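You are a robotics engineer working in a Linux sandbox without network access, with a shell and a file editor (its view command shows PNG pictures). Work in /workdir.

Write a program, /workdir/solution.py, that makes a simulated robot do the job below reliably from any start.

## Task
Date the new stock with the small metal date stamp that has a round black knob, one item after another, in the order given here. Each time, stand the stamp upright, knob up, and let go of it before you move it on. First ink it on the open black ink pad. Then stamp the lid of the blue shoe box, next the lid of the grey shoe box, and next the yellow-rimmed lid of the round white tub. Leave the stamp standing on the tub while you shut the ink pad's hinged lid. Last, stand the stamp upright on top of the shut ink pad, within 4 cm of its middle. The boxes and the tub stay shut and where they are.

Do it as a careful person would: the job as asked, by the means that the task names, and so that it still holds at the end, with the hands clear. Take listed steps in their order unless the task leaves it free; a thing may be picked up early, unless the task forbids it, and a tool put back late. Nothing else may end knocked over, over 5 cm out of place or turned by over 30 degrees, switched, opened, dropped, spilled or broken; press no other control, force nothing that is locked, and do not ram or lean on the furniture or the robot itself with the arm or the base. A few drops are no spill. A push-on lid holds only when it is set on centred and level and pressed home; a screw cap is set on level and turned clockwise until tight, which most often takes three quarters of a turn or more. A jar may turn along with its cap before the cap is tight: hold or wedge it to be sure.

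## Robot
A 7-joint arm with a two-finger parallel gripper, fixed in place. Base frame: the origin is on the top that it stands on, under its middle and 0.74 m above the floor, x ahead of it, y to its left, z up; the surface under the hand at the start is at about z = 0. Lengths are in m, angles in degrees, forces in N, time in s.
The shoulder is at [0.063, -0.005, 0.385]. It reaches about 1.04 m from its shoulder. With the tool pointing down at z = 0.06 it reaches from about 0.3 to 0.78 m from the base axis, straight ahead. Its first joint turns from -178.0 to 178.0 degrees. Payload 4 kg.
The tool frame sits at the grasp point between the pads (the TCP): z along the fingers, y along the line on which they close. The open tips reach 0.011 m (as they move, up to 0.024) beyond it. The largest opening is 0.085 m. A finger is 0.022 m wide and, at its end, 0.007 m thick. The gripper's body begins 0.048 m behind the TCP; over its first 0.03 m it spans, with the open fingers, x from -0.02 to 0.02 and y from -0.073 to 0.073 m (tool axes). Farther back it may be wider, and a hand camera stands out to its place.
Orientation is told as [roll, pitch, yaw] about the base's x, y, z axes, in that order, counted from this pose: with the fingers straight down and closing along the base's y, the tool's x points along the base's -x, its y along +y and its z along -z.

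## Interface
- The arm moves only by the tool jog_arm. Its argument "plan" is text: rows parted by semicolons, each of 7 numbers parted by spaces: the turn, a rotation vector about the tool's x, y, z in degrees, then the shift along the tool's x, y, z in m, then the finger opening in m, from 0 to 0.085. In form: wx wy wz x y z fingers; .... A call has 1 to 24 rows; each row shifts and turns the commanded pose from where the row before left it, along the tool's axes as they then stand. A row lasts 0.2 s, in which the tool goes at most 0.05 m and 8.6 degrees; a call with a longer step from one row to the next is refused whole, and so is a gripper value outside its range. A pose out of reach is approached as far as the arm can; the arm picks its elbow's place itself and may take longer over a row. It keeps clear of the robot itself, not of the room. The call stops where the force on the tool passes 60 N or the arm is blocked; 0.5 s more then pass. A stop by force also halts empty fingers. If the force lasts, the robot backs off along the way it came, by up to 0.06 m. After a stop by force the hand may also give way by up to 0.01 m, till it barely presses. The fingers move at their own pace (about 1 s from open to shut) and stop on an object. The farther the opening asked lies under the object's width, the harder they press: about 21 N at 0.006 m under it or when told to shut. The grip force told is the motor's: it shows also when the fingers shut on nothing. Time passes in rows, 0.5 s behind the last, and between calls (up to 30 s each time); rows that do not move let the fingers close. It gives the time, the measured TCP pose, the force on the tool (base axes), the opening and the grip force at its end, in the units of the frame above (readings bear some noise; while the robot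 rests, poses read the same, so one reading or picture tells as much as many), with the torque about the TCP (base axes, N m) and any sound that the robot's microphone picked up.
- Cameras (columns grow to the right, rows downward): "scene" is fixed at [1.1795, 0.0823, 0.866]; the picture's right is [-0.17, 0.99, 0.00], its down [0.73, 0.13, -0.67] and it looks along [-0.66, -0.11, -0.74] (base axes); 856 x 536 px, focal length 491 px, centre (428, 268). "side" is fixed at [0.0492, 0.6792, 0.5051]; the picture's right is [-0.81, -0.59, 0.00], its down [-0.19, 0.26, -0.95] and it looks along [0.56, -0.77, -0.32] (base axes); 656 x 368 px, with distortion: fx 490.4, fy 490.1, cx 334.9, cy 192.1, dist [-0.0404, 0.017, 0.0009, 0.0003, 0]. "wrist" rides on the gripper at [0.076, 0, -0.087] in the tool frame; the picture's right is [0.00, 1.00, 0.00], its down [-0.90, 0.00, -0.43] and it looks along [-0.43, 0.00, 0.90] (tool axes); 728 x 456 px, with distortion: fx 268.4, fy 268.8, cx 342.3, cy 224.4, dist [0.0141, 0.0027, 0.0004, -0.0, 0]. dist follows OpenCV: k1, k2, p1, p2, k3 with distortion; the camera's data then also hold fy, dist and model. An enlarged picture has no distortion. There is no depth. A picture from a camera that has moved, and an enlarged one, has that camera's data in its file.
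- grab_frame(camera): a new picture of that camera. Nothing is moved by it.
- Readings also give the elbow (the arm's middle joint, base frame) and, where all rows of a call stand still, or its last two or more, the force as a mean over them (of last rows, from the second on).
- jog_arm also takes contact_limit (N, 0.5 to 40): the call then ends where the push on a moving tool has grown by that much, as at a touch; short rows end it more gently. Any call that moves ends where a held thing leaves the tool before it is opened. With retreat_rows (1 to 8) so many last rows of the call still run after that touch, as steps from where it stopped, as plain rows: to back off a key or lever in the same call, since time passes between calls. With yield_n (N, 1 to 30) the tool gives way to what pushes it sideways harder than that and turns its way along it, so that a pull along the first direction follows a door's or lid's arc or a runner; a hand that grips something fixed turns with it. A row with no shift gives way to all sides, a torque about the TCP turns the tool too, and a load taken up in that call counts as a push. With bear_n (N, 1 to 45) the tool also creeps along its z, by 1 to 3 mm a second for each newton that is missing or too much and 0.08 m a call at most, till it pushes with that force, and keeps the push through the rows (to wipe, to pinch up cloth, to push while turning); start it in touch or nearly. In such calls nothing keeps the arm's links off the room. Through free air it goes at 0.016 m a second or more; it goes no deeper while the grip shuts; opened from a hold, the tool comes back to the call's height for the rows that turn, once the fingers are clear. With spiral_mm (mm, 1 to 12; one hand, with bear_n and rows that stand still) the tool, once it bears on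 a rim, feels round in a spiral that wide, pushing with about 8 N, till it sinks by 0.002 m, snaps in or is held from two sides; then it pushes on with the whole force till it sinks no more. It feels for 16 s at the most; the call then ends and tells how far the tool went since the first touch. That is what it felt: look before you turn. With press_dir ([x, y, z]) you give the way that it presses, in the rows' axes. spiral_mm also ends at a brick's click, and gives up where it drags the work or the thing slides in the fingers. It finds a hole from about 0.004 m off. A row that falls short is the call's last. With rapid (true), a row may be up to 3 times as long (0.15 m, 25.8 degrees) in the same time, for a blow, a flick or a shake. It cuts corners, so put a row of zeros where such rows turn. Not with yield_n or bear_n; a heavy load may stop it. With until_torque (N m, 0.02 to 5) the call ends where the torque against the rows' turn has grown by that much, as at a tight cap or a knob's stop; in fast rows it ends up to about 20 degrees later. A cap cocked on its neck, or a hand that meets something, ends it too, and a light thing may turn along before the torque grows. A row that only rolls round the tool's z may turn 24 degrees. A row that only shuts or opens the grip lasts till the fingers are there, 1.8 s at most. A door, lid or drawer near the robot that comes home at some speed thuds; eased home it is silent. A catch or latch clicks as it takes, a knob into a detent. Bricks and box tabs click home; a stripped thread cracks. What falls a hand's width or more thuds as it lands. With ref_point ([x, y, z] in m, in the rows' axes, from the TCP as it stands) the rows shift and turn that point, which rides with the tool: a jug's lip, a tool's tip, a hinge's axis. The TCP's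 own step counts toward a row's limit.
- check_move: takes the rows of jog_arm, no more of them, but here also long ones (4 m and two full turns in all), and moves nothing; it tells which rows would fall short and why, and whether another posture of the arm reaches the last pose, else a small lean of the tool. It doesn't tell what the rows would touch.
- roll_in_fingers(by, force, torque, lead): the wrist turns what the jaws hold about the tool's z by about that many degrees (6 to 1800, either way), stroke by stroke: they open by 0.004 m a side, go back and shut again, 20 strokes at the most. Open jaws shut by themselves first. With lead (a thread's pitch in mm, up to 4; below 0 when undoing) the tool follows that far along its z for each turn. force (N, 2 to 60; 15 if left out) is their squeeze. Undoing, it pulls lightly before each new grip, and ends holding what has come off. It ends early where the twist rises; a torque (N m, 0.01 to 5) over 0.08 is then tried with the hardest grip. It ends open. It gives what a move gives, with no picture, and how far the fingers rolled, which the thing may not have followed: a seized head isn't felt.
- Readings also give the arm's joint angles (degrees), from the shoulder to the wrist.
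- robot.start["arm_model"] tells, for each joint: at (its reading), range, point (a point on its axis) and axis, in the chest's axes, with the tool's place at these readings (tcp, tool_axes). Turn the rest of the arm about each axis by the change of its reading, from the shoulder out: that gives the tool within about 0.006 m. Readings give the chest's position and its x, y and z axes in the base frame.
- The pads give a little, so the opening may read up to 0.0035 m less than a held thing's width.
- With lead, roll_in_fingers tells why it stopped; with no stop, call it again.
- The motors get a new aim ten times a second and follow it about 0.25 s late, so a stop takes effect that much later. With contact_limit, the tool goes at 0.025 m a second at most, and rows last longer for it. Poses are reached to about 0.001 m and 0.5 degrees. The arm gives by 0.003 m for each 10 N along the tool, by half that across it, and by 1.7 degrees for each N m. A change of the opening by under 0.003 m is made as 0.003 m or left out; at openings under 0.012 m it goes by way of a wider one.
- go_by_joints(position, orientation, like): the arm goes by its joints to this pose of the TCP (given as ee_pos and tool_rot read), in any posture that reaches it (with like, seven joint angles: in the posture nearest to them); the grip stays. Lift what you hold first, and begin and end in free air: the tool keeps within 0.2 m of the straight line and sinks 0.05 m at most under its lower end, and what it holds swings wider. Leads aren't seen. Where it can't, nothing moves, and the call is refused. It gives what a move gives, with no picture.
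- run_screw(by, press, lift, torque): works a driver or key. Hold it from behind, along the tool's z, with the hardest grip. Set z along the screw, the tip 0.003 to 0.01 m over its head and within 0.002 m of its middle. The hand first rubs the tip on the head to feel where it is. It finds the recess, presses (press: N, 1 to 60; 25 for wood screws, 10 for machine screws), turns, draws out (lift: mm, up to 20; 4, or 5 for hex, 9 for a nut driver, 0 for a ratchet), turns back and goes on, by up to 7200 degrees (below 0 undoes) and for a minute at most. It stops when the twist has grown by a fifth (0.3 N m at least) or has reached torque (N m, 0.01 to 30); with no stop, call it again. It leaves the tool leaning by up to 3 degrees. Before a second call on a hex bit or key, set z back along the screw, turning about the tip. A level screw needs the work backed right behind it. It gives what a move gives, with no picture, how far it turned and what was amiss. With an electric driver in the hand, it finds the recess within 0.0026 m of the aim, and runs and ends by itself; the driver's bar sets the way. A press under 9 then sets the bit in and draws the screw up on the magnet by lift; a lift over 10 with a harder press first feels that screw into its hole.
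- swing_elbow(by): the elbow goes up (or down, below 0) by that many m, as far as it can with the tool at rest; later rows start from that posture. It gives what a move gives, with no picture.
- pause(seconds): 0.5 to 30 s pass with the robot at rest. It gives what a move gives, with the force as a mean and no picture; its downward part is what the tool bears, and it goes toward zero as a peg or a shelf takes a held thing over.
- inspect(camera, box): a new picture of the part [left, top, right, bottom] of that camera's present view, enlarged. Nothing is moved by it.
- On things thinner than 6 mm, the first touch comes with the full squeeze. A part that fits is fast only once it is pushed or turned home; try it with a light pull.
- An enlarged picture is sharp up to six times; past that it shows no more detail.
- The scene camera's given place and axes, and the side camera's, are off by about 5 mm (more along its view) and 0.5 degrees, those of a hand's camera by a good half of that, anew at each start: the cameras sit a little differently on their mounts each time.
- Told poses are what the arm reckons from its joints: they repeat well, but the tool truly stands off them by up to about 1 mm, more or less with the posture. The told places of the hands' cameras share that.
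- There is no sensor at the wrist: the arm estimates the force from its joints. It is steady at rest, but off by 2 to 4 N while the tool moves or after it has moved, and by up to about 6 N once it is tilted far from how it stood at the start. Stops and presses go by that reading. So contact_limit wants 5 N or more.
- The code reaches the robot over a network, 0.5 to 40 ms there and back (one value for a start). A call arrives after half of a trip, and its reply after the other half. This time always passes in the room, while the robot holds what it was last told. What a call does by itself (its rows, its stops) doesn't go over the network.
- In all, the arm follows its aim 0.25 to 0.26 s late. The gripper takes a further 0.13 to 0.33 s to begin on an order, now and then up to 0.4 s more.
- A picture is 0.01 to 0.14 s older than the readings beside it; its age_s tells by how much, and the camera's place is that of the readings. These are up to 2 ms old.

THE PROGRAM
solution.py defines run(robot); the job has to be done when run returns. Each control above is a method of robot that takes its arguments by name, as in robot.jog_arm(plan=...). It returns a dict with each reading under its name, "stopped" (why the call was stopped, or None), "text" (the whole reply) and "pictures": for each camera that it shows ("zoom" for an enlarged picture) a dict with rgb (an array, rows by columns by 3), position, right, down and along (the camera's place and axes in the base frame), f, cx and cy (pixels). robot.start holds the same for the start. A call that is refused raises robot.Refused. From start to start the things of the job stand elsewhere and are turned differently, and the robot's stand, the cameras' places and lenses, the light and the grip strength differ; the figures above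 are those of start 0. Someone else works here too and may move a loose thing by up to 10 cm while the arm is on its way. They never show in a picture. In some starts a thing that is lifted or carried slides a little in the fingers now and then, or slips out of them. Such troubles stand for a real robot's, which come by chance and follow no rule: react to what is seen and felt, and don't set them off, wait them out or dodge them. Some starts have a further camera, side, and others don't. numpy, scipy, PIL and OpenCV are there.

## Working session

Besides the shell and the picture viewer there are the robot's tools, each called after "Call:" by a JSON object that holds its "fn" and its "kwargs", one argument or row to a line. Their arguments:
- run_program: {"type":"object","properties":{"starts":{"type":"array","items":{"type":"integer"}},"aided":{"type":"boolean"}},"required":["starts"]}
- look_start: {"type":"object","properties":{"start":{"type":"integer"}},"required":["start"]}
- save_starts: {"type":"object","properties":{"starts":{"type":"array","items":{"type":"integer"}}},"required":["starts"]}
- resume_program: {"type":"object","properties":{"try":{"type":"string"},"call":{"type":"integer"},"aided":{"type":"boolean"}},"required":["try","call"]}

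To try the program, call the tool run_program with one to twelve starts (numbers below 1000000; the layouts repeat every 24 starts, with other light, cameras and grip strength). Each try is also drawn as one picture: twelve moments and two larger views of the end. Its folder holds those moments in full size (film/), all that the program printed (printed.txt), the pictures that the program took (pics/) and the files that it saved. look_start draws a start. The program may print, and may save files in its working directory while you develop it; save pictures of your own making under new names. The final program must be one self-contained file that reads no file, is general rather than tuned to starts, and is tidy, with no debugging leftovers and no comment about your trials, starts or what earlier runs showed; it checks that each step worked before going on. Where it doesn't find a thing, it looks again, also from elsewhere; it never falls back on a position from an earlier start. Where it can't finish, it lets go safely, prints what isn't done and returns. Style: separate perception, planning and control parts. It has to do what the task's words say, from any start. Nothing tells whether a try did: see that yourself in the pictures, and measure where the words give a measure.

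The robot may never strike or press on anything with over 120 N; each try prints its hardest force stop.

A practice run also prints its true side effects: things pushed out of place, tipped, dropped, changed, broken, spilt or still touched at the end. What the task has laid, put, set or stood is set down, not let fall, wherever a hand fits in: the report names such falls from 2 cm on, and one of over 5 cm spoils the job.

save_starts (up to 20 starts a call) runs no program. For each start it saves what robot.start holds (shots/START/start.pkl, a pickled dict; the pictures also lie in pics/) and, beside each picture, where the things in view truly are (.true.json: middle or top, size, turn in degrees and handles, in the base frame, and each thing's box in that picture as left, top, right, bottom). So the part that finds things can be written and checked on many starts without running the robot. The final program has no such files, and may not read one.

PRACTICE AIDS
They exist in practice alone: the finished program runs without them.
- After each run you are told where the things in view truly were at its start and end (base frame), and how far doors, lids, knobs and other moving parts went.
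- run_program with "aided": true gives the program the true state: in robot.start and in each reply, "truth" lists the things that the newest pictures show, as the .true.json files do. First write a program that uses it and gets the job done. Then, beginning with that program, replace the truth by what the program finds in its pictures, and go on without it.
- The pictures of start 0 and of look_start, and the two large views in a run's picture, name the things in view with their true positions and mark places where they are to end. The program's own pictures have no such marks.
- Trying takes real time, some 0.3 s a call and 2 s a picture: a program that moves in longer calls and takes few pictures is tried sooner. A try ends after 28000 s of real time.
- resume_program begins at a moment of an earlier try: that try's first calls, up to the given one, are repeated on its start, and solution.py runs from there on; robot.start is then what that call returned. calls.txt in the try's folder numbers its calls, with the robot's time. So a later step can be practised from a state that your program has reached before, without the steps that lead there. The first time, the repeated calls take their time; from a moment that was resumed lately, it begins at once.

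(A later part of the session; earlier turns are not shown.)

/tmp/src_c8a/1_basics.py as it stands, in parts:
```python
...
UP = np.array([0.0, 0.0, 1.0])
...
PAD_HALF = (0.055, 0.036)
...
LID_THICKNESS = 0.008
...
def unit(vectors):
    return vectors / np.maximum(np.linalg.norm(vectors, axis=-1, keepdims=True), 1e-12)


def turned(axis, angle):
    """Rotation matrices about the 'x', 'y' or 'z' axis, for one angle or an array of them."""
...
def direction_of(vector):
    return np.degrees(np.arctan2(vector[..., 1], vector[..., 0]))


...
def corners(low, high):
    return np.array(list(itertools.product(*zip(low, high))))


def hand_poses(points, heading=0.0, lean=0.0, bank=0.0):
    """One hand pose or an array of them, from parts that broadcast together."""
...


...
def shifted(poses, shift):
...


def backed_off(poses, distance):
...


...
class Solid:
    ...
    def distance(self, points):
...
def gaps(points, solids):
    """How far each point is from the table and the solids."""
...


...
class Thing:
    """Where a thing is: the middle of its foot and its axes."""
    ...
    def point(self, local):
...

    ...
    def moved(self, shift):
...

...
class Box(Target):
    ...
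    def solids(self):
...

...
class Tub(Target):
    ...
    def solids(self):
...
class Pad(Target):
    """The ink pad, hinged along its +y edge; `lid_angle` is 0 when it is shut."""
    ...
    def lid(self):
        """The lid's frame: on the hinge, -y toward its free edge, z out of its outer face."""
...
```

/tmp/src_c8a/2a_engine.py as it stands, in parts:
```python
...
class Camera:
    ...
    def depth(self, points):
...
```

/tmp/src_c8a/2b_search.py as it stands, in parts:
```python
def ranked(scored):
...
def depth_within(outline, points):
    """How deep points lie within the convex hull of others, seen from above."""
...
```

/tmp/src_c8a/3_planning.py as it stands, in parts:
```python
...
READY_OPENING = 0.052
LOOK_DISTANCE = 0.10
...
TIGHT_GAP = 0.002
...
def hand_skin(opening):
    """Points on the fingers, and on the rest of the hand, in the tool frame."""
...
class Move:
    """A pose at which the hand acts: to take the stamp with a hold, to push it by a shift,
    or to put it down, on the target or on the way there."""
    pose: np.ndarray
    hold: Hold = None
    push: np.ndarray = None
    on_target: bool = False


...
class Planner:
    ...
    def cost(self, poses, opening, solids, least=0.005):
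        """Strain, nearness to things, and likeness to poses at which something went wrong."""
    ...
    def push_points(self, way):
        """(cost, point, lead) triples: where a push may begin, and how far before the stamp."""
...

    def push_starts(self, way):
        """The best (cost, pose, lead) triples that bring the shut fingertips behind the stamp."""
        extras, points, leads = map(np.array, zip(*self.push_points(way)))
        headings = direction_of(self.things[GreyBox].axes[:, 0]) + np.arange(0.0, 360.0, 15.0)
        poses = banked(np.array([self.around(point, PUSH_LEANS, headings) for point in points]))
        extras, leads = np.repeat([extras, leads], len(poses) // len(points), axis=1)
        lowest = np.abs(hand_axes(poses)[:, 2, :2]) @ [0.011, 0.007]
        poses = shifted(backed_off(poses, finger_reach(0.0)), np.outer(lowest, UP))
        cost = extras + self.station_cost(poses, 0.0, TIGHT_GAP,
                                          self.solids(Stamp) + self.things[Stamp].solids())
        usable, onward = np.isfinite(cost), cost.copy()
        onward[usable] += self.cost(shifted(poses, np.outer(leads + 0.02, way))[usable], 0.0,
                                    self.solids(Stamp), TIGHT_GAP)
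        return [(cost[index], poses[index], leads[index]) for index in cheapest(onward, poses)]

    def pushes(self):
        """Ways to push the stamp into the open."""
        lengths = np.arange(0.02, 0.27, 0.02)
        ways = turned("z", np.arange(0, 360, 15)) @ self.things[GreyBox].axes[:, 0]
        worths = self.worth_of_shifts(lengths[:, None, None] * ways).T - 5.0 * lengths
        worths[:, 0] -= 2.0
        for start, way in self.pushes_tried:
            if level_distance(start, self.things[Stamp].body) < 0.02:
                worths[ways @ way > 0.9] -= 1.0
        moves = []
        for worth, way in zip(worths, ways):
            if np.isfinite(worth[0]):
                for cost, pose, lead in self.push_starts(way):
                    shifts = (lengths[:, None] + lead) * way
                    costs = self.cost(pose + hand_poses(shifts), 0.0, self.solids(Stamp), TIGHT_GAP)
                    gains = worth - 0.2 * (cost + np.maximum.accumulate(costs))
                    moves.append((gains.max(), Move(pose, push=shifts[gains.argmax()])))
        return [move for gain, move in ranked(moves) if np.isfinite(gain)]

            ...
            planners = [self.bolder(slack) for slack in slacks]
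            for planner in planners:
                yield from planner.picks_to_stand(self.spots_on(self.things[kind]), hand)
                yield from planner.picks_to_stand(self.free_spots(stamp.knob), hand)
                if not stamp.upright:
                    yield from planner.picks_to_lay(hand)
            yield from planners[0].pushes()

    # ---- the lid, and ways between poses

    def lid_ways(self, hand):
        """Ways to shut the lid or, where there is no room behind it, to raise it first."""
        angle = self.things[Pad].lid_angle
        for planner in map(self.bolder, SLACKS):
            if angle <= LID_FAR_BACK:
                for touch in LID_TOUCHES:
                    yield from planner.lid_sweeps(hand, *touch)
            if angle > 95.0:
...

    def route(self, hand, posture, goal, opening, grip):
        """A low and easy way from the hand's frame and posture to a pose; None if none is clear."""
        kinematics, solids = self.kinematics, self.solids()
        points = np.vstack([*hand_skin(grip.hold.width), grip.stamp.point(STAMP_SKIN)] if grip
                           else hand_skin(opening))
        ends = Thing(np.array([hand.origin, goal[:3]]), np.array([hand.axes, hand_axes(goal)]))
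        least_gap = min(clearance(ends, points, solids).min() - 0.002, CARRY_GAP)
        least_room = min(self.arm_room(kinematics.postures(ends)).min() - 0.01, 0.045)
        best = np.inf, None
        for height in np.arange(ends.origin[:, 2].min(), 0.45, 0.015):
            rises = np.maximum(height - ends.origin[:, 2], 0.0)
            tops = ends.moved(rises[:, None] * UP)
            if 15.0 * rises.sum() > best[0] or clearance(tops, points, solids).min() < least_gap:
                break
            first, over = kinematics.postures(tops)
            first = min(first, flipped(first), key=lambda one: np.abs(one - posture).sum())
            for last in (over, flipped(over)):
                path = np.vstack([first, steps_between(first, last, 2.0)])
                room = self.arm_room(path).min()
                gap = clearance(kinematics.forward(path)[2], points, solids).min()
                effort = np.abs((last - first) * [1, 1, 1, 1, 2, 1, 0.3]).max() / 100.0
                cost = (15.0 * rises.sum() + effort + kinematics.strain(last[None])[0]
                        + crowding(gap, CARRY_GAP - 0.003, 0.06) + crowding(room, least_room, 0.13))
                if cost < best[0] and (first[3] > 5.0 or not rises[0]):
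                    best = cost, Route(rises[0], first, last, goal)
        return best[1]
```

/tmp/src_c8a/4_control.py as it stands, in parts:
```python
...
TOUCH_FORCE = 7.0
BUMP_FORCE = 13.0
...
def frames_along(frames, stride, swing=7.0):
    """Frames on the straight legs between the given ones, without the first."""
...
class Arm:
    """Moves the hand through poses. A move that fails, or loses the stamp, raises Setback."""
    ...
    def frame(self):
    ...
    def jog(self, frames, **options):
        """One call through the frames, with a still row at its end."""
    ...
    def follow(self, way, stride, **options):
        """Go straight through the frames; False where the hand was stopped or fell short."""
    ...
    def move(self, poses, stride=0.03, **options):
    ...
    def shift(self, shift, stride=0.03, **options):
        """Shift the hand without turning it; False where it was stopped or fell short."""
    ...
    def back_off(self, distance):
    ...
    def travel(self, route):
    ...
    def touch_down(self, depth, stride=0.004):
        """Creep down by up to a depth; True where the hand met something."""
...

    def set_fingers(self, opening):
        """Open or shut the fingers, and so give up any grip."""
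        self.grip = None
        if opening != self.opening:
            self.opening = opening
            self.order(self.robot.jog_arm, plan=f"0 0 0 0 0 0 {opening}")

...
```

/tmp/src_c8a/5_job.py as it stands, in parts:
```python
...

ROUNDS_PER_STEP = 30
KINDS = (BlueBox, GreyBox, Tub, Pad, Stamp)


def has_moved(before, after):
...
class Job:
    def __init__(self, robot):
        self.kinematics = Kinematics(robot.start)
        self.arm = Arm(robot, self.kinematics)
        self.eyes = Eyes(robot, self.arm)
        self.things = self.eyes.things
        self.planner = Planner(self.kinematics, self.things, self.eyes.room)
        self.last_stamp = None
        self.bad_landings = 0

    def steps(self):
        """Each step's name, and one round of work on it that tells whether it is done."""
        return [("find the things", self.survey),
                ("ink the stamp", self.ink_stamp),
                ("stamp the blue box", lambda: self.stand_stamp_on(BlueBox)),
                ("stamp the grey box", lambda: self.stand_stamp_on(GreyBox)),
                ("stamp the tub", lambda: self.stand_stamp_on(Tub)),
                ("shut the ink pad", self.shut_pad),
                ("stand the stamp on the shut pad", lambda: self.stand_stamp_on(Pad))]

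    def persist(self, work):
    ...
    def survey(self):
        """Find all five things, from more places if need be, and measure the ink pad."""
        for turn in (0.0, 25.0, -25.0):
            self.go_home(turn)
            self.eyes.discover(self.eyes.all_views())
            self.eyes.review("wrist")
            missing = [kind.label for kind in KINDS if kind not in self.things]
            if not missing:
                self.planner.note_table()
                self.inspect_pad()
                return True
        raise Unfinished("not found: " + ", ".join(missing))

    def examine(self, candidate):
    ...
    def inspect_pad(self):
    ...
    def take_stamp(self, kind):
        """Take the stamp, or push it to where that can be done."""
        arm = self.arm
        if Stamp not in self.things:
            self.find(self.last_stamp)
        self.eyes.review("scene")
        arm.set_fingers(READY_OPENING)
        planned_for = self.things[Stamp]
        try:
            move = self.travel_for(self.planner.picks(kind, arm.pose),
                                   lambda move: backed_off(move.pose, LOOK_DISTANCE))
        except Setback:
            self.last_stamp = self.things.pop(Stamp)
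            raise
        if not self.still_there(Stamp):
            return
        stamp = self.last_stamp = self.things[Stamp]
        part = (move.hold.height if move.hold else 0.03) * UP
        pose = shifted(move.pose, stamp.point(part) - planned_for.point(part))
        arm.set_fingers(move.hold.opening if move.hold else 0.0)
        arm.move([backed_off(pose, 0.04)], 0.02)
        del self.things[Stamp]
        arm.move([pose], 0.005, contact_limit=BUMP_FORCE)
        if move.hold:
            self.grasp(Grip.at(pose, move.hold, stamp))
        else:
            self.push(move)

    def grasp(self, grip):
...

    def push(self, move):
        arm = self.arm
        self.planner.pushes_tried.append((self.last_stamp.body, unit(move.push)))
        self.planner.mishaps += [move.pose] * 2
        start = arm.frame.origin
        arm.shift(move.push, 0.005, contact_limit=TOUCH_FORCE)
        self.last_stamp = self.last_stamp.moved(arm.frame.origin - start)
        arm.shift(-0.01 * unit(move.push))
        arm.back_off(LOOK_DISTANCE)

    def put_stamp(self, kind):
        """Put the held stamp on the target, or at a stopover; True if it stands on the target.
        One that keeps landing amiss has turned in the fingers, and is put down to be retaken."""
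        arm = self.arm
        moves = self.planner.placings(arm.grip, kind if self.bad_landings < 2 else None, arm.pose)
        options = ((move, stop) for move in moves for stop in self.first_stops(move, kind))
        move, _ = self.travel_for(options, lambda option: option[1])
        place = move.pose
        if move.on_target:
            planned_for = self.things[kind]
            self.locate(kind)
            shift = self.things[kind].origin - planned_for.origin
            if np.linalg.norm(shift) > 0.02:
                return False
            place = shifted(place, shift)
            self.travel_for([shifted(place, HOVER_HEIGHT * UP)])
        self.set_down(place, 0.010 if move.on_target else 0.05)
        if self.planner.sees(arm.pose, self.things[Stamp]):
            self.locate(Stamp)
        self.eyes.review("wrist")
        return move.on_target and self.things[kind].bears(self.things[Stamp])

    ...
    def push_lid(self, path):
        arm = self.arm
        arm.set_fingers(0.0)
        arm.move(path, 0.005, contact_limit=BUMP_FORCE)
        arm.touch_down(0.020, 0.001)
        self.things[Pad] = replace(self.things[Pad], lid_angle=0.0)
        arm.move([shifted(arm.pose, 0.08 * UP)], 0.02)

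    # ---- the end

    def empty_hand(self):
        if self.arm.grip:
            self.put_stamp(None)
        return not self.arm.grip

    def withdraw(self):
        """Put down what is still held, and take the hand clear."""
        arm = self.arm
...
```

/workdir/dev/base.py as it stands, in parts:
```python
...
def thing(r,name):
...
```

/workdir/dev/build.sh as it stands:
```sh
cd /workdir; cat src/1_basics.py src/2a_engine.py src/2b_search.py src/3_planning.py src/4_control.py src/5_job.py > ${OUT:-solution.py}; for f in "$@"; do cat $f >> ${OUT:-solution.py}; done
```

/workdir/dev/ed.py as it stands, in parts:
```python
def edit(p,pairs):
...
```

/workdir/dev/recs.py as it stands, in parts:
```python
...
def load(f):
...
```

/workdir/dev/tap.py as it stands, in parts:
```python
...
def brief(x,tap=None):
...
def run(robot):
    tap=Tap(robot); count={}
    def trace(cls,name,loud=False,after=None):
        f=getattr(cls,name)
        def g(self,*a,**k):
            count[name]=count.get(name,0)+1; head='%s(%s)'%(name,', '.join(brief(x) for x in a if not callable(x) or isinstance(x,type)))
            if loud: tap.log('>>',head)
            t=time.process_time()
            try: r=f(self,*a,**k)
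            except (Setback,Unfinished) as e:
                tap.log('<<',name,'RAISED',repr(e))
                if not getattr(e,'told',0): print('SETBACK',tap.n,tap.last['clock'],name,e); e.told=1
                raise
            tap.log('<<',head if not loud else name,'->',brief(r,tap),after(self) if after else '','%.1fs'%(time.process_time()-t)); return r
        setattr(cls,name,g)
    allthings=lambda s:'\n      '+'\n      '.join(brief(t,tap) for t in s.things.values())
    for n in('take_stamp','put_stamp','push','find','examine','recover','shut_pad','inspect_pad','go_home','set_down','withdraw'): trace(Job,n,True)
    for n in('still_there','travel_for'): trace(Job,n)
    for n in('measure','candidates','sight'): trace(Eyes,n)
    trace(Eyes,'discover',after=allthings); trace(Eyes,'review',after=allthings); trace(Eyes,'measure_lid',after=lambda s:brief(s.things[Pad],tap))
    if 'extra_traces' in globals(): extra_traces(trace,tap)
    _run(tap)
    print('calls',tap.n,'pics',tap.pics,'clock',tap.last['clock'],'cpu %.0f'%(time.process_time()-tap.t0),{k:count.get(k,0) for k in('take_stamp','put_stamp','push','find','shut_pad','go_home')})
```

Call:
{"fn": "resume_program", "kwargs": {
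  "try": "028_start54",
  "call": 99,
  "aided": true
}}

```text
start 54: the program ran to its end; ended at 157 s after 4 calls; force stops 0; side effects: ink pad was pushed out of place; picture: runs/032_start54/film.png
truly, at the start (base frame, m): date stamp middle [0.326, 0.24, 0.041], turned -114.0 degrees; ink pad middle [0.52, 0.215, 0.007], turned 164.0 degrees; box lid middle [0.82, -0.047, 0.102], turned -180.0 degrees; box lid middle [0.4, -0.047, 0.102], turned -180.0 degrees; lid middle [0.673, 0.187, 0.106], turned 69.0 degrees; ink pad lid middle [0.505, 0.163, 0.04], turned to 110.1 degrees (shut 0.0, open 180.0)
truly, at the end (base frame, m): date stamp middle [0.672, 0.186, 0.151], turned 152.0 degrees; ink pad middle [0.467, 0.233, 0.007], turned 172.0 degrees; box lid middle [0.82, -0.047, 0.102], turned -180.0 degrees; box lid middle [0.4, -0.047, 0.102], turned -180.0 degrees; lid middle [0.673, 0.187, 0.106], turned 69.0 degrees; ink pad lid middle [0.463, 0.204, 0.044], turned to 69.6 degrees (shut 0.0, open 180.0); soda crystals tub middle [0.673, 0.187, 0.054], turned 69.0 degrees; shoe box middle [0.4, -0.047, 0.058], turned -180.0 degrees; shoe box middle [0.82, -0.047, 0.058], turned -180.0 degrees
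truly, parts that move: ink pad lid turns from 0 (shut) to 180 (open) degrees: 110.1 at the start, 69.6 to 110.2 on the way, 69.6 at the end
{'clock': 157.3, 'ee_pos': [0.5123, 0.1869, 0.0863], 'tool_rot': [0.1, 9.9, -105.1], 'contact_force': [0.8, -0.6, -0.2], 'opening': 0.0, 'stopped': None}
scene ink pad [0.467, 0.233, 0.007] 172.0 None
scene ink pad lid [0.463, 0.204, 0.044] None 69.6
side ink pad [0.467, 0.233, 0.007] 172.0 None
side ink pad lid [0.463, 0.204, 0.044] None 69.6
wrist ink pad [0.467, 0.233, 0.007] 172.0 None
wrist ink pad lid [0.463, 0.204, 0.044] None 69.6
```

```bash
cd /workdir; ls runs/032_start54/pics runs/031_start54/pics; python3 - <<'E'
import cv2,numpy as np,glob
rows=[]
for d in('030','032','031'):
    fs=sorted(glob.glob(f'runs/{d}_start54/pics/*.png'))
    z=[f for f in fs if 'zoom' in f][-1]; w=[f for f in fs if 'wrist' in f][-1]
    rows.append(np.hstack([cv2.resize(cv2.imread(z),(450,360)),cv2.resize(cv2.imread(w),(575,360))]))
cv2.imwrite('dev/s.png',np.vstack(rows))
E
```

```text
runs/031_start54/pics:
127_scene.json
127_scene.png
128_side.json
128_side.png
129_wrist.json
129_wrist.png
130_zoom.json
130_zoom.png

runs/032_start54/pics:
126_scene.json
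126_scene.png
127_side.json
127_side.png
128_wrist.json
128_wrist.png
129_zoom.json
129_zoom.png
```

View /workdir/dev/s.png

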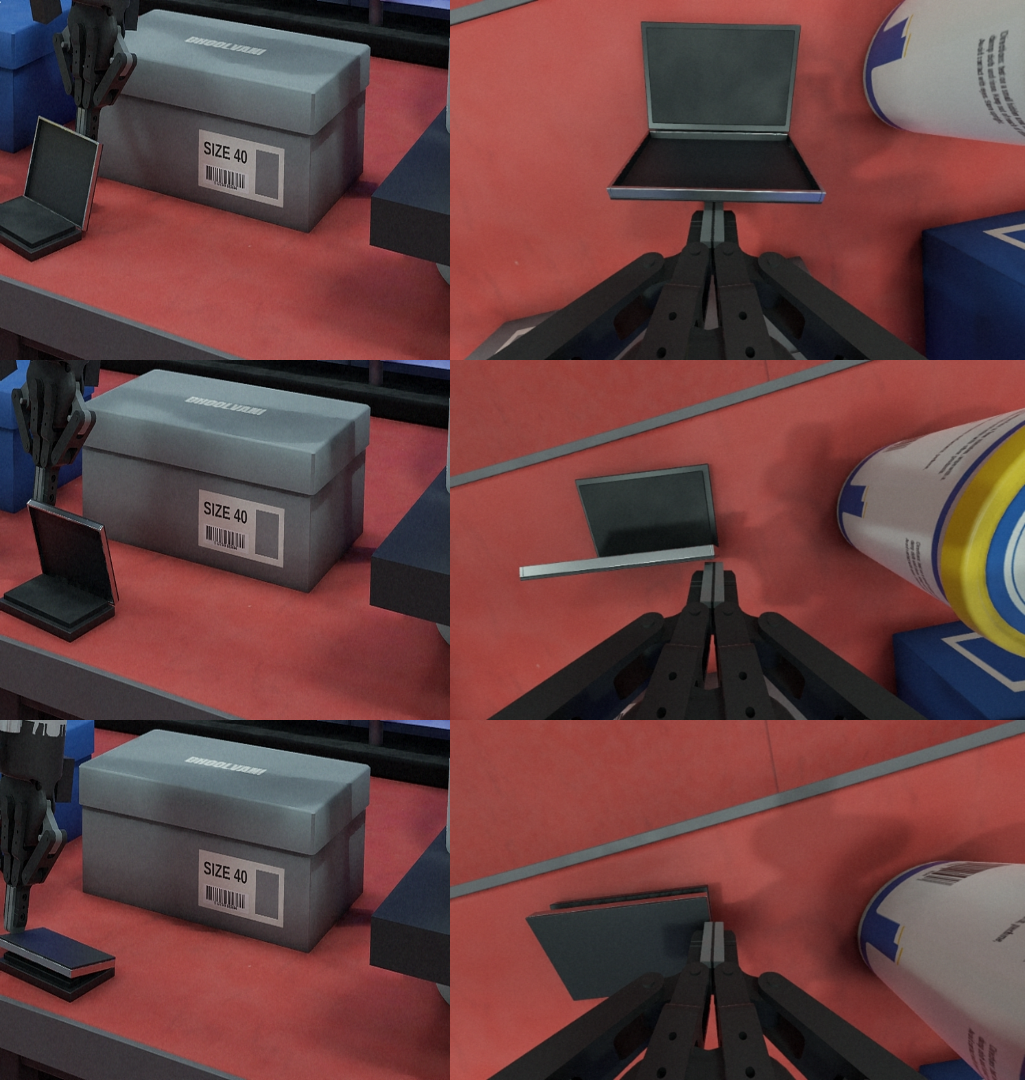

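```bash
cd /workdir; cat > dev/probe2.py <<'E'

def run(robot):
    import pickle
    s0=pickle.load(open('/workdir/shots/6/start.pkl','rb')) if False else None
    arm=Arm.__new__(Arm); arm.robot=robot; arm.reading=robot.start; arm.opening=0.0; arm.grip=None
    f=arm.frame
    pad=Pad(np.array([.52,.215,0]),turned('z',164.),110.)
    angles=np.linspace(110.,7,17); pads=[replace(pad,lid_angle=a) for a in angles]
    touches=np.array([p.lid().point([0,-.055,LID_THICKNESS]) for p in pads]); normals=np.array([p.lid().axes[:,2] for p in pads])
    tips=corners((-0.010,-0.007,0.020),(0.010,0.007,.024))@f.axes.T; mid=tips.mean(0); depth=((mid-tips)@normals.T).max(0)
    pts=touches+depth[:,None]*normals-mid
    frames=frames_along([f]+[Thing(p,f.axes) for p in pts],0.005)
    N=STEP
    for i in range(0,21,N):
        arm.jog(frames[i:i+N],contact_limit=13.)
        r=robot.grab_frame(camera='wrist'); T={t['name']:t for t in r['truth']}
        print(i,arm.reading['clock'],arm.reading['ee_pos'],arm.reading['contact_force'],T['ink pad']['centre'],T['ink pad']['yaw'],T['ink pad lid']['now'])
STEP=2
E
bash dev/build.sh dev/probe2.py
```

```text
(no output)
```

Call:
{"fn": "resume_program", "kwargs": {
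  "try": "028_start54",
  "call": 98,
  "aided": true
}}

```text
start 54: the program ran to its end; ended at 166 s after 22 calls; force stops 0; side effects: ink pad was pushed out of place; picture: runs/033_start54/film.png
truly, at the start (base frame, m): date stamp middle [0.326, 0.24, 0.041], turned -114.0 degrees; ink pad middle [0.52, 0.215, 0.007], turned 164.0 degrees; box lid middle [0.82, -0.047, 0.102], turned -180.0 degrees; box lid middle [0.4, -0.047, 0.102], turned -180.0 degrees; lid middle [0.673, 0.187, 0.106], turned 69.0 degrees; ink pad lid middle [0.505, 0.163, 0.04], turned to 110.1 degrees (shut 0.0, open 180.0)
truly, at the end (base frame, m): date stamp middle [0.672, 0.186, 0.151], turned 152.0 degrees; ink pad middle [0.466, 0.231, 0.007], turned 175.0 degrees; box lid middle [0.82, -0.047, 0.102], turned -180.0 degrees; box lid middle [0.4, -0.047, 0.102], turned -180.0 degrees; lid middle [0.673, 0.187, 0.106], turned 69.0 degrees; ink pad lid middle [0.464, 0.21, 0.041], turned to 56.6 degrees (shut 0.0, open 180.0); soda crystals tub middle [0.673, 0.187, 0.054], turned 69.0 degrees; shoe box middle [0.4, -0.047, 0.058], turned -180.0 degrees; shoe box middle [0.82, -0.047, 0.058], turned -180.0 degrees
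truly, parts that move: ink pad lid turns from 0 (shut) to 180 (open) degrees: 110.1 at the start, 56.6 to 111.4 on the way, 56.6 at the end
0 154.1 [0.4977, 0.1375, 0.075] [0.5, -1.4, -0.3] [0.469, 0.23, 0.007] 174.0 111.4
2 155.3 [0.4999, 0.1439, 0.0775] [0.8, 0.4, 0.1] [0.466, 0.231, 0.007] 175.0 111.4
4 156.4 [0.5018, 0.1502, 0.0802] [0.4, -1.2, -0.4] [0.466, 0.231, 0.007] 175.0 106.2
6 157.6 [0.5035, 0.1556, 0.0834] [-0.3, 0.1, -0.1] [0.466, 0.231, 0.007] 175.0 101.4
8 158.7 [0.5047, 0.1614, 0.0852] [0.2, -0.4, 0.5] [0.466, 0.231, 0.007] 175.0 95.7
10 159.8 [0.5069, 0.1677, 0.0861] [0.0, -0.4, -0.2] [0.466, 0.231, 0.007] 175.0 89.0
12 161.0 [0.5085, 0.1734, 0.0874] [1.3, -0.2, 1.2] [0.466, 0.231, 0.007] 175.0 83.7
14 162.1 [0.5106, 0.1804, 0.0871] [-0.5, 0.3, 0.0] [0.466, 0.231, 0.007] 175.0 76.4
16 163.3 [0.512, 0.1868, 0.0866] [-0.2, -1.2, 1.1] [0.466, 0.231, 0.007] 175.0 70.3
18 164.4 [0.5145, 0.1941, 0.084] [-0.1, -1.2, 0.1] [0.466, 0.231, 0.007] 175.0 62.4
20 165.6 [0.5156, 0.1991, 0.0816] [0.5, -0.1, 1.1] [0.466, 0.231, 0.007] 175.0 56.6
```

```bash
cd /workdir; cat > dev/probe3.py <<'E'

def run(robot):
    arm=Arm.__new__(Arm); arm.robot=robot; arm.reading=robot.start; arm.opening=0.0; arm.grip=None
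    back=-arm.frame.axes[:,2]
    for i in range(6):
        arm.jog([arm.frame.moved(0.004*back)])
        r=robot.grab_frame(camera='wrist'); T={t['name']:t for t in r['truth']}
        print(i,arm.reading['clock'],arm.reading['ee_pos'],arm.reading['contact_force'],T['ink pad']['centre'],T['ink pad']['yaw'],T['ink pad lid']['now'])
E
bash dev/build.sh dev/probe3.py; grep -l MOVED runs/*/printed.txt | wc -l; grep -h MOVED runs/*/printed.txt | cut -c1-120 | head -30; ls runs | wc -l
```

```text
15
MOVED 33.7 box1 [0.441, -0.27, 0.102] [0.447, -0.271, 0.102] 180.0 -179.0
MOVED 38.9 ink pad [0.459, 0.209, 0.007] [0.455, 0.207, 0.007] 116.0 116.0
MOVED 36.4 box1 [0.4, -0.047, 0.102] [0.4, -0.051, 0.102] 180.0 179.0
MOVED 135.7 box1 [0.4, -0.175, 0.102] [0.397, -0.175, 0.102] 180.0 180.0
MOVED 555.5 ink pad [0.52, 0.215, 0.007] [0.519, 0.21, 0.007] 164.0 160.0
MOVED 26.6 ink pad [0.565, 0.048, 0.007] [0.556, -0.002, 0.007] -113.0 -100.0
MOVED 31.1 ink pad [0.556, -0.002, 0.007] [0.559, -0.002, 0.007] -100.0 -102.0
MOVED 30.4 ink pad [0.454, -0.007, 0.007] [0.456, -0.011, 0.007] -152.0 -153.0
MOVED 30.1 ink pad [0.52, 0.215, 0.007] [0.519, 0.211, 0.007] 164.0 164.0
MOVED 35.7 ink pad [0.645, 0.058, 0.007] [0.649, 0.057, 0.007] -102.0 -103.0
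MOVED 254.7 box0 [0.82, -0.136, 0.102] [0.819, -0.14, 0.102] 180.0 -179.0
MOVED 538.3 ink pad [0.667, 0.107, 0.007] [0.666, 0.11, 0.007] 86.0 83.0
MOVED 521.8 ink pad [0.438, 0.468, 0.007] [0.437, 0.465, 0.007] -167.0 -167.0
MOVED 179.3 box0 [0.82, -0.128, 0.102] [0.82, -0.131, 0.102] 180.0 -180.0
MOVED 327.6 box0 [0.77, -0.271, 0.102] [0.774, -0.27, 0.102] 180.0 179.0
MOVED 114.6 ink pad [0.645, 0.058, 0.007] [0.648, 0.055, 0.007] -102.0 -99.0
MOVED 116.9 box1 [0.4, -0.175, 0.102] [0.394, -0.176, 0.102] 180.0 179.0
MOVED 319.8 ink pad [0.559, 0.024, 0.007] [0.558, 0.028, 0.007] 118.0 121.0
135
```

Call:
{"fn": "resume_program", "kwargs": {
  "try": "028_start54",
  "call": 98,
  "aided": true
}}

```text
start 54: the program ran to its end; ended at 159 s after 12 calls; force stops 0; side effects: none; picture: runs/034_start54/film.png
truly, at the start (base frame, m): date stamp middle [0.326, 0.24, 0.041], turned -114.0 degrees; ink pad middle [0.52, 0.215, 0.007], turned 164.0 degrees; box lid middle [0.82, -0.047, 0.102], turned -180.0 degrees; box lid middle [0.4, -0.047, 0.102], turned -180.0 degrees; lid middle [0.673, 0.187, 0.106], turned 69.0 degrees; ink pad lid middle [0.505, 0.163, 0.04], turned to 110.1 degrees (shut 0.0, open 180.0)
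truly, at the end (base frame, m): date stamp middle [0.672, 0.186, 0.151], turned 152.0 degrees; ink pad middle [0.52, 0.215, 0.007], turned 164.0 degrees; box lid middle [0.82, -0.047, 0.102], turned -180.0 degrees; box lid middle [0.4, -0.047, 0.102], turned -180.0 degrees; lid middle [0.673, 0.187, 0.106], turned 69.0 degrees; ink pad lid middle [0.505, 0.163, 0.04], turned to 110.2 degrees (shut 0.0, open 180.0); soda crystals tub middle [0.673, 0.187, 0.054], turned 69.0 degrees; shoe box middle [0.4, -0.047, 0.058], turned -180.0 degrees; shoe box middle [0.82, -0.047, 0.058], turned -180.0 degrees
truly, parts that move: ink pad lid turns from 0 (shut) to 180 (open) degrees: 110.1 at the start, 110.1 to 110.2 on the way, 110.2 at the end
0 153.9 [0.494, 0.1283, 0.0785] [0.3, 0.1, 0.0] [0.52, 0.215, 0.007] 164.0 110.2
1 154.9 [0.4937, 0.127, 0.0827] [-0.2, -0.5, 0.7] [0.52, 0.215, 0.007] 164.0 110.2
2 155.8 [0.4938, 0.1266, 0.087] [1.3, 0.1, 0.2] [0.52, 0.215, 0.007] 164.0 110.2
3 156.8 [0.4939, 0.1258, 0.0907] [0.6, 1.0, -1.1] [0.52, 0.215, 0.007] 164.0 110.2
4 157.7 [0.4935, 0.1248, 0.0943] [1.1, -0.1, 0.3] [0.52, 0.215, 0.007] 164.0 110.2
5 158.6 [0.4932, 0.1248, 0.0985] [0.6, 0.5, 1.9] [0.52, 0.215, 0.007] 164.0 110.2
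```

```bash
cd /workdir; grep -l "MOVED 26.6" runs/*/printed.txt; cat > dev/probe3.py <<'E'

def run(robot):
    arm=Arm.__new__(Arm); arm.robot=robot; arm.reading=robot.start; arm.opening=0.0; arm.grip=None
    way=turned('z',74.)[:,0]; pad=Pad(np.array([.52,.215,0]),turned('z',164.),110.2); f0=arm.frame
    for i in range(7):
        arm.jog([f0.moved(0.002*(i+1)*way)])
        r=robot.grab_frame(camera='wrist'); T={t['name']:t for t in r['truth']}
        gap=min(s.distance(arm.frame.point(np.vstack(hand_skin(0.0)))).min() for s in pad.solids())
        print(i,arm.reading['clock'],arm.reading['ee_pos'],arm.reading['contact_force'],'gap to pad as it stood %.4f'%gap,T['ink pad']['centre'],T['ink pad']['yaw'],T['ink pad lid']['now'])
E
bash dev/build.sh dev/probe3.py
```

```text
runs/014_start0/printed.txt
```

Call:
{"fn": "resume_program", "kwargs": {
  "try": "028_start54",
  "call": 98,
  "aided": true
}}

```text
start 54: the program ran to its end; ended at 160 s after 14 calls; force stops 0; side effects: none; picture: runs/035_start54/film.png
truly, at the start (base frame, m): date stamp middle [0.326, 0.24, 0.041], turned -114.0 degrees; ink pad middle [0.52, 0.215, 0.007], turned 164.0 degrees; box lid middle [0.82, -0.047, 0.102], turned -180.0 degrees; box lid middle [0.4, -0.047, 0.102], turned -180.0 degrees; lid middle [0.673, 0.187, 0.106], turned 69.0 degrees; ink pad lid middle [0.505, 0.163, 0.04], turned to 110.1 degrees (shut 0.0, open 180.0)
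truly, at the end (base frame, m): date stamp middle [0.672, 0.186, 0.151], turned 152.0 degrees; ink pad middle [0.466, 0.231, 0.007], turned 173.0 degrees; box lid middle [0.82, -0.047, 0.102], turned -180.0 degrees; box lid middle [0.4, -0.047, 0.102], turned -180.0 degrees; lid middle [0.673, 0.187, 0.106], turned 69.0 degrees; ink pad lid middle [0.459, 0.176, 0.039], turned to 111.7 degrees (shut 0.0, open 180.0); soda crystals tub middle [0.673, 0.187, 0.054], turned 69.0 degrees; shoe box middle [0.4, -0.047, 0.058], turned -180.0 degrees; shoe box middle [0.82, -0.047, 0.058], turned -180.0 degrees
truly, parts that move: ink pad lid turns from 0 (shut) to 180 (open) degrees: 110.1 at the start, 110.1 to 111.7 on the way, 111.7 at the end
0 153.9 [0.4951, 0.1303, 0.0744] [0.1, 0.3, 0.6] gap to pad as it stood 0.0096 [0.52, 0.215, 0.007] 164.0 110.2
1 154.9 [0.4952, 0.1324, 0.0743] [-0.4, -0.6, 1.3] gap to pad as it stood 0.0077 [0.52, 0.215, 0.007] 164.0 110.2
2 155.8 [0.496, 0.1345, 0.0753] [0.1, -0.4, -0.3] gap to pad as it stood 0.0053 [0.52, 0.215, 0.007] 164.0 110.2
3 156.8 [0.4962, 0.136, 0.0737] [0.3, 0.1, -0.4] gap to pad as it stood 0.0044 [0.466, 0.231, 0.007] 173.0 111.7
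4 157.7 [0.4971, 0.1385, 0.075] [-0.4, -0.3, 0.8] gap to pad as it stood 0.0015 [0.466, 0.231, 0.007] 173.0 111.7
5 158.7 [0.4971, 0.1404, 0.0738] [-0.4, -0.2, 1.3] gap to pad as it stood 0.0002 [0.466, 0.231, 0.007] 173.0 111.7
6 159.6 [0.4981, 0.1413, 0.075] [0.3, -0.9, 0.4] gap to pad as it stood -0.0013 [0.466, 0.231, 0.007] 173.0 111.7
```

```bash
cd /workdir; cat runs/014_start0/printed.txt | cut -c1-200 | head; cat > dev/probe3.py <<'E'

def run(robot):
    arm=Arm.__new__(Arm); arm.robot=robot; arm.reading=robot.pause(seconds=0.5); arm.opening=0.0; arm.grip=None
    f=arm.frame
    pad=Pad(np.array([.466,.231,0]),turned('z',173.),111.)
    angles=np.linspace(111.,7,17); pads=[replace(pad,lid_angle=a) for a in angles]
    touches=np.array([p.lid().point([0,-.055,LID_THICKNESS]) for p in pads]); normals=np.array([p.lid().axes[:,2] for p in pads])
    tips=corners((-0.010,-0.007,0.020),(0.010,0.007,.024))@f.axes.T; mid=tips.mean(0); depth=((mid-tips)@normals.T).max(0)
    pts=touches+depth[:,None]*normals-mid
    pts=np.vstack([f.origin-[0,.015,0],pts[0]-[0,.025,0],pts])
    arm.follow([Thing(p,f.axes) for p in pts],0.005,contact_limit=13.)
    arm.shift(-.02*UP,.001,contact_limit=7.); arm.shift(.08*UP)
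    r=robot.grab_frame(camera='wrist'); T={t['name']:t for t in r['truth']}
    print(arm.reading['clock'],T['ink pad']['centre'],T['ink pad']['yaw'],T['ink pad lid']['now'])
E
bash dev/build.sh dev/probe3.py; tail -3 runs/035_start54/calls.txt
```

```text
   pad Pad([0.57, 0.046, 0.0] yaw -112 lid 105 ERR [5, -2] tyaw -113.0 tlid 110.1) call 10
MOVED 26.6 ink pad [0.565, 0.048, 0.007] [0.556, -0.002, 0.007] -113.0 -100.0
MOVED 31.1 ink pad [0.556, -0.002, 0.007] [0.559, -0.002, 0.007] -100.0 -102.0
   pad Pad([0.559, -0.002, 0.0] yaw -102 lid 177 ERR [0, 0] tyaw -102.0 tlid 169.8) call 24
   pad Pad([0.558, -0.002, 0.0] yaw -101 lid 117 ERR [-1, 0] tyaw -102.0 tlid 116.1) call 42
   pad Pad([0.558, -0.002, 0.0] yaw 79 lid 0 ERR [-1, 0] tyaw -102.0 tlid -0.0) call 56
calls 57 pics 20 clock 99.3 cpu 14 {'take_stamp': 0, 'put_stamp': 0, 'push': 0, 'find': 0, 'shut_pad': 3, 'go_home': 1}
110 158.7 s grab_frame
111 159.6 s jog_arm
112 159.6 s grab_frame
```

Call:
{"fn": "resume_program", "kwargs": {
  "try": "035_start54",
  "call": 111,
  "aided": true
}}

```text
start 54: the program ran to its end; ended at 177 s after 7 calls; force stops 0; side effects: none; picture: runs/036_start54/film.png
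truly, at the start (base frame, m): date stamp middle [0.326, 0.24, 0.041], turned -114.0 degrees; ink pad middle [0.52, 0.215, 0.007], turned 164.0 degrees; box lid middle [0.82, -0.047, 0.102], turned -180.0 degrees; box lid middle [0.4, -0.047, 0.102], turned -180.0 degrees; lid middle [0.673, 0.187, 0.106], turned 69.0 degrees; ink pad lid middle [0.505, 0.163, 0.04], turned to 110.1 degrees (shut 0.0, open 180.0)
truly, at the end (base frame, m): date stamp middle [0.672, 0.186, 0.151], turned 152.0 degrees; ink pad middle [0.466, 0.231, 0.007], turned 173.0 degrees; box lid middle [0.82, -0.047, 0.102], turned -180.0 degrees; box lid middle [0.4, -0.047, 0.102], turned -180.0 degrees; lid middle [0.673, 0.187, 0.106], turned 69.0 degrees; ink pad lid middle [0.466, 0.231, 0.014], turned to -0.0 degrees (shut 0.0, open 180.0); soda crystals tub middle [0.673, 0.187, 0.054], turned 69.0 degrees; shoe box middle [0.4, -0.047, 0.058], turned -180.0 degrees
truly, parts that move: ink pad lid turns from 0 (shut) to 180 (open) degrees: 110.1 at the start, -0 to 111.7 on the way, -0 at the end
176.6 [0.466, 0.231, 0.007] 173.0 -0.0
```

```bash
cd /workdir; cat > dev/probe3.py <<'E'

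def run(robot):
    arm=Arm.__new__(Arm); arm.robot=robot; arm.reading=robot.start; arm.opening=0.052; arm.grip=None
    def say(w):
        r=robot.grab_frame(camera='wrist'); T={t['name']:t for t in r['truth']}
        print(w,arm.reading['clock'],arm.reading['ee_pos'],arm.reading['contact_force'],arm.reading['stopped'],T['ink pad']['centre'],T['ink pad']['yaw'],T['ink pad lid']['now']); return np.array(T['ink pad']['centre'])*[1,1,0]
    arm.set_fingers(0.)
    for lean,shift,kw in ((0,[.03,-.01,0],{}),(10,[0,.04,0],{}),(30,[-.04,0,0],{}),(30,[.04,0,0],{}),(10,[0,-.04,0],dict(bear_n=4,press_dir=None))):
        c=say('start'); p=backed_off(hand_poses(c+.016*UP,30.,lean),.024)
        arm.move([shifted(p,.03*UP)]); arm.touch_down(.045,.002); say('down')
        if kw: kw['press_dir']=(arm.frame.axes.T@-UP).tolist()
        ok=arm.shift(np.array(shift),.005,**kw); say('slid %s %s'%(shift,ok)); arm.shift(.04*UP)
E
bash dev/build.sh dev/probe3.py
```

```text
(no output)
```

Call:
{"fn": "resume_program", "kwargs": {
  "try": "028_start54",
  "call": 103,
  "aided": true
}}

```text
start 54: the program crashed; ended at 171 s after 3 calls; force stops 0; side effects: ink pad was pushed out of place; picture: runs/037_start54/film.png
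truly, at the start (base frame, m): date stamp middle [0.326, 0.24, 0.041], turned -114.0 degrees; ink pad middle [0.52, 0.215, 0.007], turned 164.0 degrees; box lid middle [0.82, -0.047, 0.102], turned -180.0 degrees; box lid middle [0.4, -0.047, 0.102], turned -180.0 degrees; lid middle [0.673, 0.187, 0.106], turned 69.0 degrees; ink pad lid middle [0.505, 0.163, 0.04], turned to 110.1 degrees (shut 0.0, open 180.0)
truly, at the end (base frame, m): date stamp middle [0.672, 0.186, 0.151], turned 152.0 degrees; ink pad middle [0.467, 0.233, 0.007], turned 172.0 degrees; box lid middle [0.82, -0.047, 0.102], turned -180.0 degrees; box lid middle [0.4, -0.047, 0.102], turned -180.0 degrees; lid middle [0.673, 0.187, 0.106], turned 69.0 degrees; ink pad lid middle [0.467, 0.233, 0.014], turned to -0.0 degrees (shut 0.0, open 180.0); soda crystals tub middle [0.673, 0.187, 0.054], turned 69.0 degrees; shoe box middle [0.4, -0.047, 0.058], turned -180.0 degrees
truly, parts that move: ink pad lid turns from 0 (shut) to 180 (open) degrees: 110.1 at the start, -0 to 110.2 on the way, -0 at the end
start 169.2 [0.5228, 0.228, 0.1197] [0.2, -0.7, 0.4] None [0.467, 0.233, 0.007] 172.0 -0.0
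Traceback (most recent call last):
  File "solution.py", line 2116, in run
    arm.move([shifted(p,.03*UP)]); arm.touch_down(.045,.002); say('down')
                                   ~~~~~~~~~~~~~~^^^^^^^^^^^
  File "solution.py", line 1754, in touch_down
    self.aim = shifted(self.pose, -depth * UP)
                       ^^^^^^^^^
  File "solution.py", line 1666, in pose
    bearing = self.kinematics.bearing(frame.origin)
              ^^^^^^^^^^^^^^^
AttributeError: 'Arm' object has no attribute 'kinematics'
```

```bash
cd /workdir; sed -i 's/arm.grip=None$/arm.grip=None; K=arm.kinematics=Kinematics.__new__(Kinematics); K.shoulder=np.array([.063,0,.385])/' dev/probe3.py; bash dev/build.sh dev/probe3.py
```

```text
(no output)
```

Call:
{"fn": "resume_program", "kwargs": {
  "try": "028_start54",
  "call": 103,
  "aided": true
}}

```text
start 54: the program ran to its end; ended at 218 s after 41 calls; force stops 0; side effects: ink pad was pushed out of place; picture: runs/038_start54/film.png
truly, at the start (base frame, m): date stamp middle [0.326, 0.24, 0.041], turned -114.0 degrees; ink pad middle [0.52, 0.215, 0.007], turned 164.0 degrees; box lid middle [0.82, -0.047, 0.102], turned -180.0 degrees; box lid middle [0.4, -0.047, 0.102], turned -180.0 degrees; lid middle [0.673, 0.187, 0.106], turned 69.0 degrees; ink pad lid middle [0.505, 0.163, 0.04], turned to 110.1 degrees (shut 0.0, open 180.0)
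truly, at the end (base frame, m): date stamp middle [0.672, 0.186, 0.151], turned 152.0 degrees; ink pad middle [0.467, 0.233, 0.007], turned 172.0 degrees; box lid middle [0.82, -0.047, 0.102], turned -180.0 degrees; box lid middle [0.4, -0.047, 0.102], turned -180.0 degrees; lid middle [0.673, 0.187, 0.106], turned 69.0 degrees; ink pad lid middle [0.467, 0.233, 0.014], turned to -0.0 degrees (shut 0.0, open 180.0); soda crystals tub middle [0.673, 0.187, 0.054], turned 69.0 degrees; shoe box middle [0.4, -0.047, 0.058], turned -180.0 degrees; shoe box middle [0.82, -0.047, 0.058], turned -180.0 degrees
truly, parts that move: ink pad lid turns from 0 (shut) to 180 (open) degrees: 110.1 at the start, -0 to 110.1 on the way, -0 at the end
start 169.2 [0.5228, 0.228, 0.1197] [0.2, -0.7, 0.4] None [0.467, 0.233, 0.007] 172.0 -0.0
down 176.6 [0.4681, 0.2333, 0.0393] [-0.4, 0.1, 2.2] stopped in row 8: the force on the tool changed by as much as was asked; the commanded pose now lies on the row's line, as far along as the tool got [0.467, 0.233, 0.007] 172.0 -0.0
slid [0.03, -0.01, 0] True 178.7 [0.4978, 0.2231, 0.0393] [-0.8, -0.5, 1.5] None [0.467, 0.233, 0.007] 172.0 -0.0
start 179.9 [0.4973, 0.2226, 0.0794] [0.1, -1.4, -1.0] None [0.467, 0.233, 0.007] 172.0 -0.0
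down 185.9 [0.4638, 0.2314, 0.0409] [-0.4, -0.9, 1.8] stopped in row 6: the force on the tool changed by as much as was asked; the commanded pose now lies on the row's line, as far along as the tool got [0.467, 0.233, 0.007] 172.0 -0.0
slid [0, 0.04, 0] True 188.3 [0.4631, 0.2713, 0.0407] [0.0, -0.7, 0.7] None [0.467, 0.233, 0.007] 172.0 -0.0
start 189.4 [0.4633, 0.2715, 0.0806] [0.7, -0.6, -0.4] None [0.467, 0.233, 0.007] 172.0 -0.0
down 195.8 [0.4566, 0.2274, 0.0415] [0.5, -2.7, 2.1] stopped in row 4: the force on the tool changed by as much as was asked; the commanded pose now lies on the row's line, as far along as the tool got [0.467, 0.233, 0.007] 172.0 -0.0
slid [-0.04, 0, 0] True 198.1 [0.4161, 0.2271, 0.0417] [1.3, -0.5, 2.4] None [0.467, 0.233, 0.007] 172.0 -0.0
start 199.3 [0.416, 0.2273, 0.081] [-0.4, 0.1, 1.2] None [0.467, 0.233, 0.007] 172.0 -0.0
down 205.0 [0.4575, 0.2256, 0.0415] [-0.2, -1.0, 2.3] stopped in row 4: the force on the tool changed by as much as was asked; the commanded pose now lies on the row's line, as far along as the tool got [0.467, 0.233, 0.007] 172.0 -0.0
slid [0.04, 0, 0] True 207.3 [0.4973, 0.2259, 0.0418] [-0.5, -1.0, 1.8] None [0.467, 0.233, 0.007] 172.0 -0.0
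start 208.5 [0.4972, 0.2264, 0.0817] [-0.3, -1.7, 0.0] None [0.467, 0.233, 0.007] 172.0 -0.0
down 214.9 [0.4636, 0.2316, 0.0408] [-1.2, -1.4, 1.3] stopped in row 6: the force on the tool changed by as much as was asked; the commanded pose now lies on the row's line, as far along as the tool got [0.467, 0.233, 0.007] 172.0 -0.0
slid [0, -0.04, 0] True 217.2 [0.4629, 0.191, 0.0391] [-0.1, 0.7, 0.9] None [0.467, 0.233, 0.007] 172.0 -0.0
```

```bash
cd /workdir; cat dev/ed.py; python3 - <<'E'
import sys; sys.path.insert(0,'dev')
from ed import edit
edit('3_planning.py',[
('''    def push_starts(self, way):
        """The best (cost, pose, lead) triples that bring the shut fingertips behind the stamp."""
        extras, points, leads = map(np.array, zip(*self.push_points(way)))
        headings = direction_of(self.things[GreyBox].axes[:, 0]) + np.arange(0.0, 360.0, 15.0)
''','''    def push_starts(self, kind, way, push_points):
        """The best (cost, pose, lead) triples that bring the shut fingertips behind a thing."""
        extras, points, leads = map(np.array, zip(*push_points))
        headings = direction_of(way) + np.arange(0.0, 360.0, 15.0)
'''),
('''                                          self.solids(Stamp) + self.things[Stamp].solids())
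''','''                                          self.solids(kind) + self.things[kind].solids())
'''),
('''                                    self.solids(Stamp), TIGHT_GAP)
        return [(cost[index]''','''                                    self.solids(kind), TIGHT_GAP)
        return [(cost[index]'''),
('in self.push_starts(way):','in self.push_starts(Stamp, way, self.push_points(way)):'),
('    # ---- the lid, and ways between poses\n','    # ---- the ink pad, and ways between poses\n'),
('''    def route(self, hand,''','''    def pad_pushes(self, shift):
        """Ways to push the shut pad by the middle of a side, each a part of the shift."""
        pad = self.things[Pad]
        sides = [(shift @ way, way, half) for axis, half in zip(pad.axes.T, PAD_HALF)
                 for way in (axis, -axis)]
        for length, way, half in ranked(sides)[:2]:
            start = pad.origin - (half + 0.02) * way + 0.005 * UP
            for _, pose, lead in self.push_starts(Pad, way, [(0.0, start, 0.011)]):
                yield Move(pose, push=(length + lead) * way)

    def route(self, hand,'''),
('''    """A pose at which the hand acts: to take the stamp with a hold, to push it by a shift,
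    or to put it down, on the target or on the way there."""''',
'''    """A pose at which the hand acts: to take the stamp with a hold, to push something by a
    shift, or to put the stamp down, on the target or on the way there."""'''),
])
edit('4_control.py',[
('''    def set_fingers(self''','''    def push(self, shift):
        """Push lightly along a shift, then draw clear; gives the shift that was made."""
        start = self.frame.origin
        self.shift(shift, 0.005, contact_limit=TOUCH_FORCE)
        made = self.frame.origin - start
        self.shift(-0.01 * unit(shift))
        self.back_off(LOOK_DISTANCE)
        return made

    def set_fingers(self'''),
])
edit('5_job.py',[
('ROUNDS_PER_STEP = 30\n','ROUNDS_PER_STEP = 30\nPAD_PUSHES = 4\nPLACE_LEEWAY = 0.045\n'),
('        self.last_stamp = None\n','        self.last_stamp = self.pad_place = None\n'),
('''                ("shut the ink pad", self.shut_pad),
''','''                ("shut the ink pad", self.shut_pad),
                ("keep the ink pad in its place", self.return_pad),
'''),
('''                self.inspect_pad()
                return True
        raise''','''                self.inspect_pad()
                self.pad_place = self.things[Pad].origin
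                return True
        raise'''),
('''            self.push(move)
''','''            self.push_stamp(move)
'''),
(('    def push(self, move):','    def put_stamp'),'''    def push_stamp(self, move):
        self.planner.pushes_tried.append((self.last_stamp.body, unit(move.push)))
        self.planner.mishaps += [move.pose] * 2
        self.last_stamp = self.last_stamp.moved(self.arm.push(move.push))

'''),
('    # ---- the lid\n','    # ---- the ink pad\n'),
('''    # ---- the end
''','''    def return_pad(self):
        """Where the shut pad has slid far from its place, push it back by halves."""
        for _ in range(PAD_PUSHES):
            back = self.pad_place - self.things[Pad].origin
            if np.linalg.norm(back) < PLACE_LEEWAY:
                return True
            for move in self.planner.pad_pushes(back / 2):
                if self.travel(backed_off(move.pose, LOOK_DISTANCE)):
                    self.push_pad(move)
                    break
            self.inspect_pad()
        print("Not done: keep the ink pad in its place.")
        return True

    def push_pad(self, move):
        arm = self.arm
        arm.set_fingers(0.0)
        arm.move([move.pose], 0.005, contact_limit=BUMP_FORCE)
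        self.things[Pad] = self.things[Pad].moved(arm.push(move.push))
        arm.set_fingers(READY_OPENING)

    # ---- the end
'''),
])
E
sed -n '/def push_stamp/,/def put_stamp/p' src/5_job.py
sed -i "s/'take_stamp','put_stamp','push','find','examine'/'take_stamp','put_stamp','push_stamp','push_pad','find','examine'/; s/for k in('take_stamp','put_stamp','push','find'/for k in('take_stamp','put_stamp','push_stamp','find'/" dev/tap.py
cat > dev/padback.py <<'E'

def _steps(self):
    def fake():
        pad=self.things[Pad]; rng=np.random.default_rng(int(abs(pad.origin[0])*1e3))
        while True:
            s=turned('z',rng.uniform(0,360))[:,0]*rng.uniform(.05,.09)
            pts=pad.moved(s).point(corners((-.055,-.036,.01),(.055,.036,.02)))
            if gaps(pts,self.planner.solids(Pad)).min()>.009 and depth_within(self.planner.table_points,pad.origin+s)>.02: break
        self.pad_place=pad.origin+s; print('want',s.round(3),'pad yaw %.0f'%direction_of(pad.axes[:,0])); return True
    return [('survey',self.survey),('shut',self.shut_pad),('fake',fake),('back',self.return_pad)]
Job.steps=_steps
def extra_traces(trace,tap):
    f=Job.push_pad
    def ip(self,m):
        print('   push',brief(m)); f(self,m)
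    Job.push_pad=ip
E
bash dev/build.sh dev/tap.py dev/padback.py; grep -n "push_starts\|\.push(" dev/*.py | head
```

```text
def edit(p,pairs):
    p='/workdir/src/'+p; s=open(p).read()
    for a,b in pairs:
        if isinstance(a,tuple):
            assert s.count(a[0])==1,(p,a[0],s.count(a[0]))
            i=s.index(a[0]); j=s.index(a[1],i) if a[1] else len(s); s=s[:i]+b+s[j:]
        else:
            assert s.count(a)==1,(p,a,s.count(a)); s=s.replace(a,b)
    open(p,'w').write(s)
    def push_stamp(self, move):
        self.planner.pushes_tried.append((self.last_stamp.body, unit(move.push)))
        self.planner.mishaps += [move.pose] * 2
        self.last_stamp = self.last_stamp.moved(self.arm.push(move.push))

    def put_stamp(self, kind):
dev/why.py:10:    print(n,c,' '.join('%d:%dcm/%d'%(direction_of(w),2*np.isfinite(x).sum(),len(pl.push_starts(w))) for w,x in zip(ways,W) if np.isfinite(x[0])))
```

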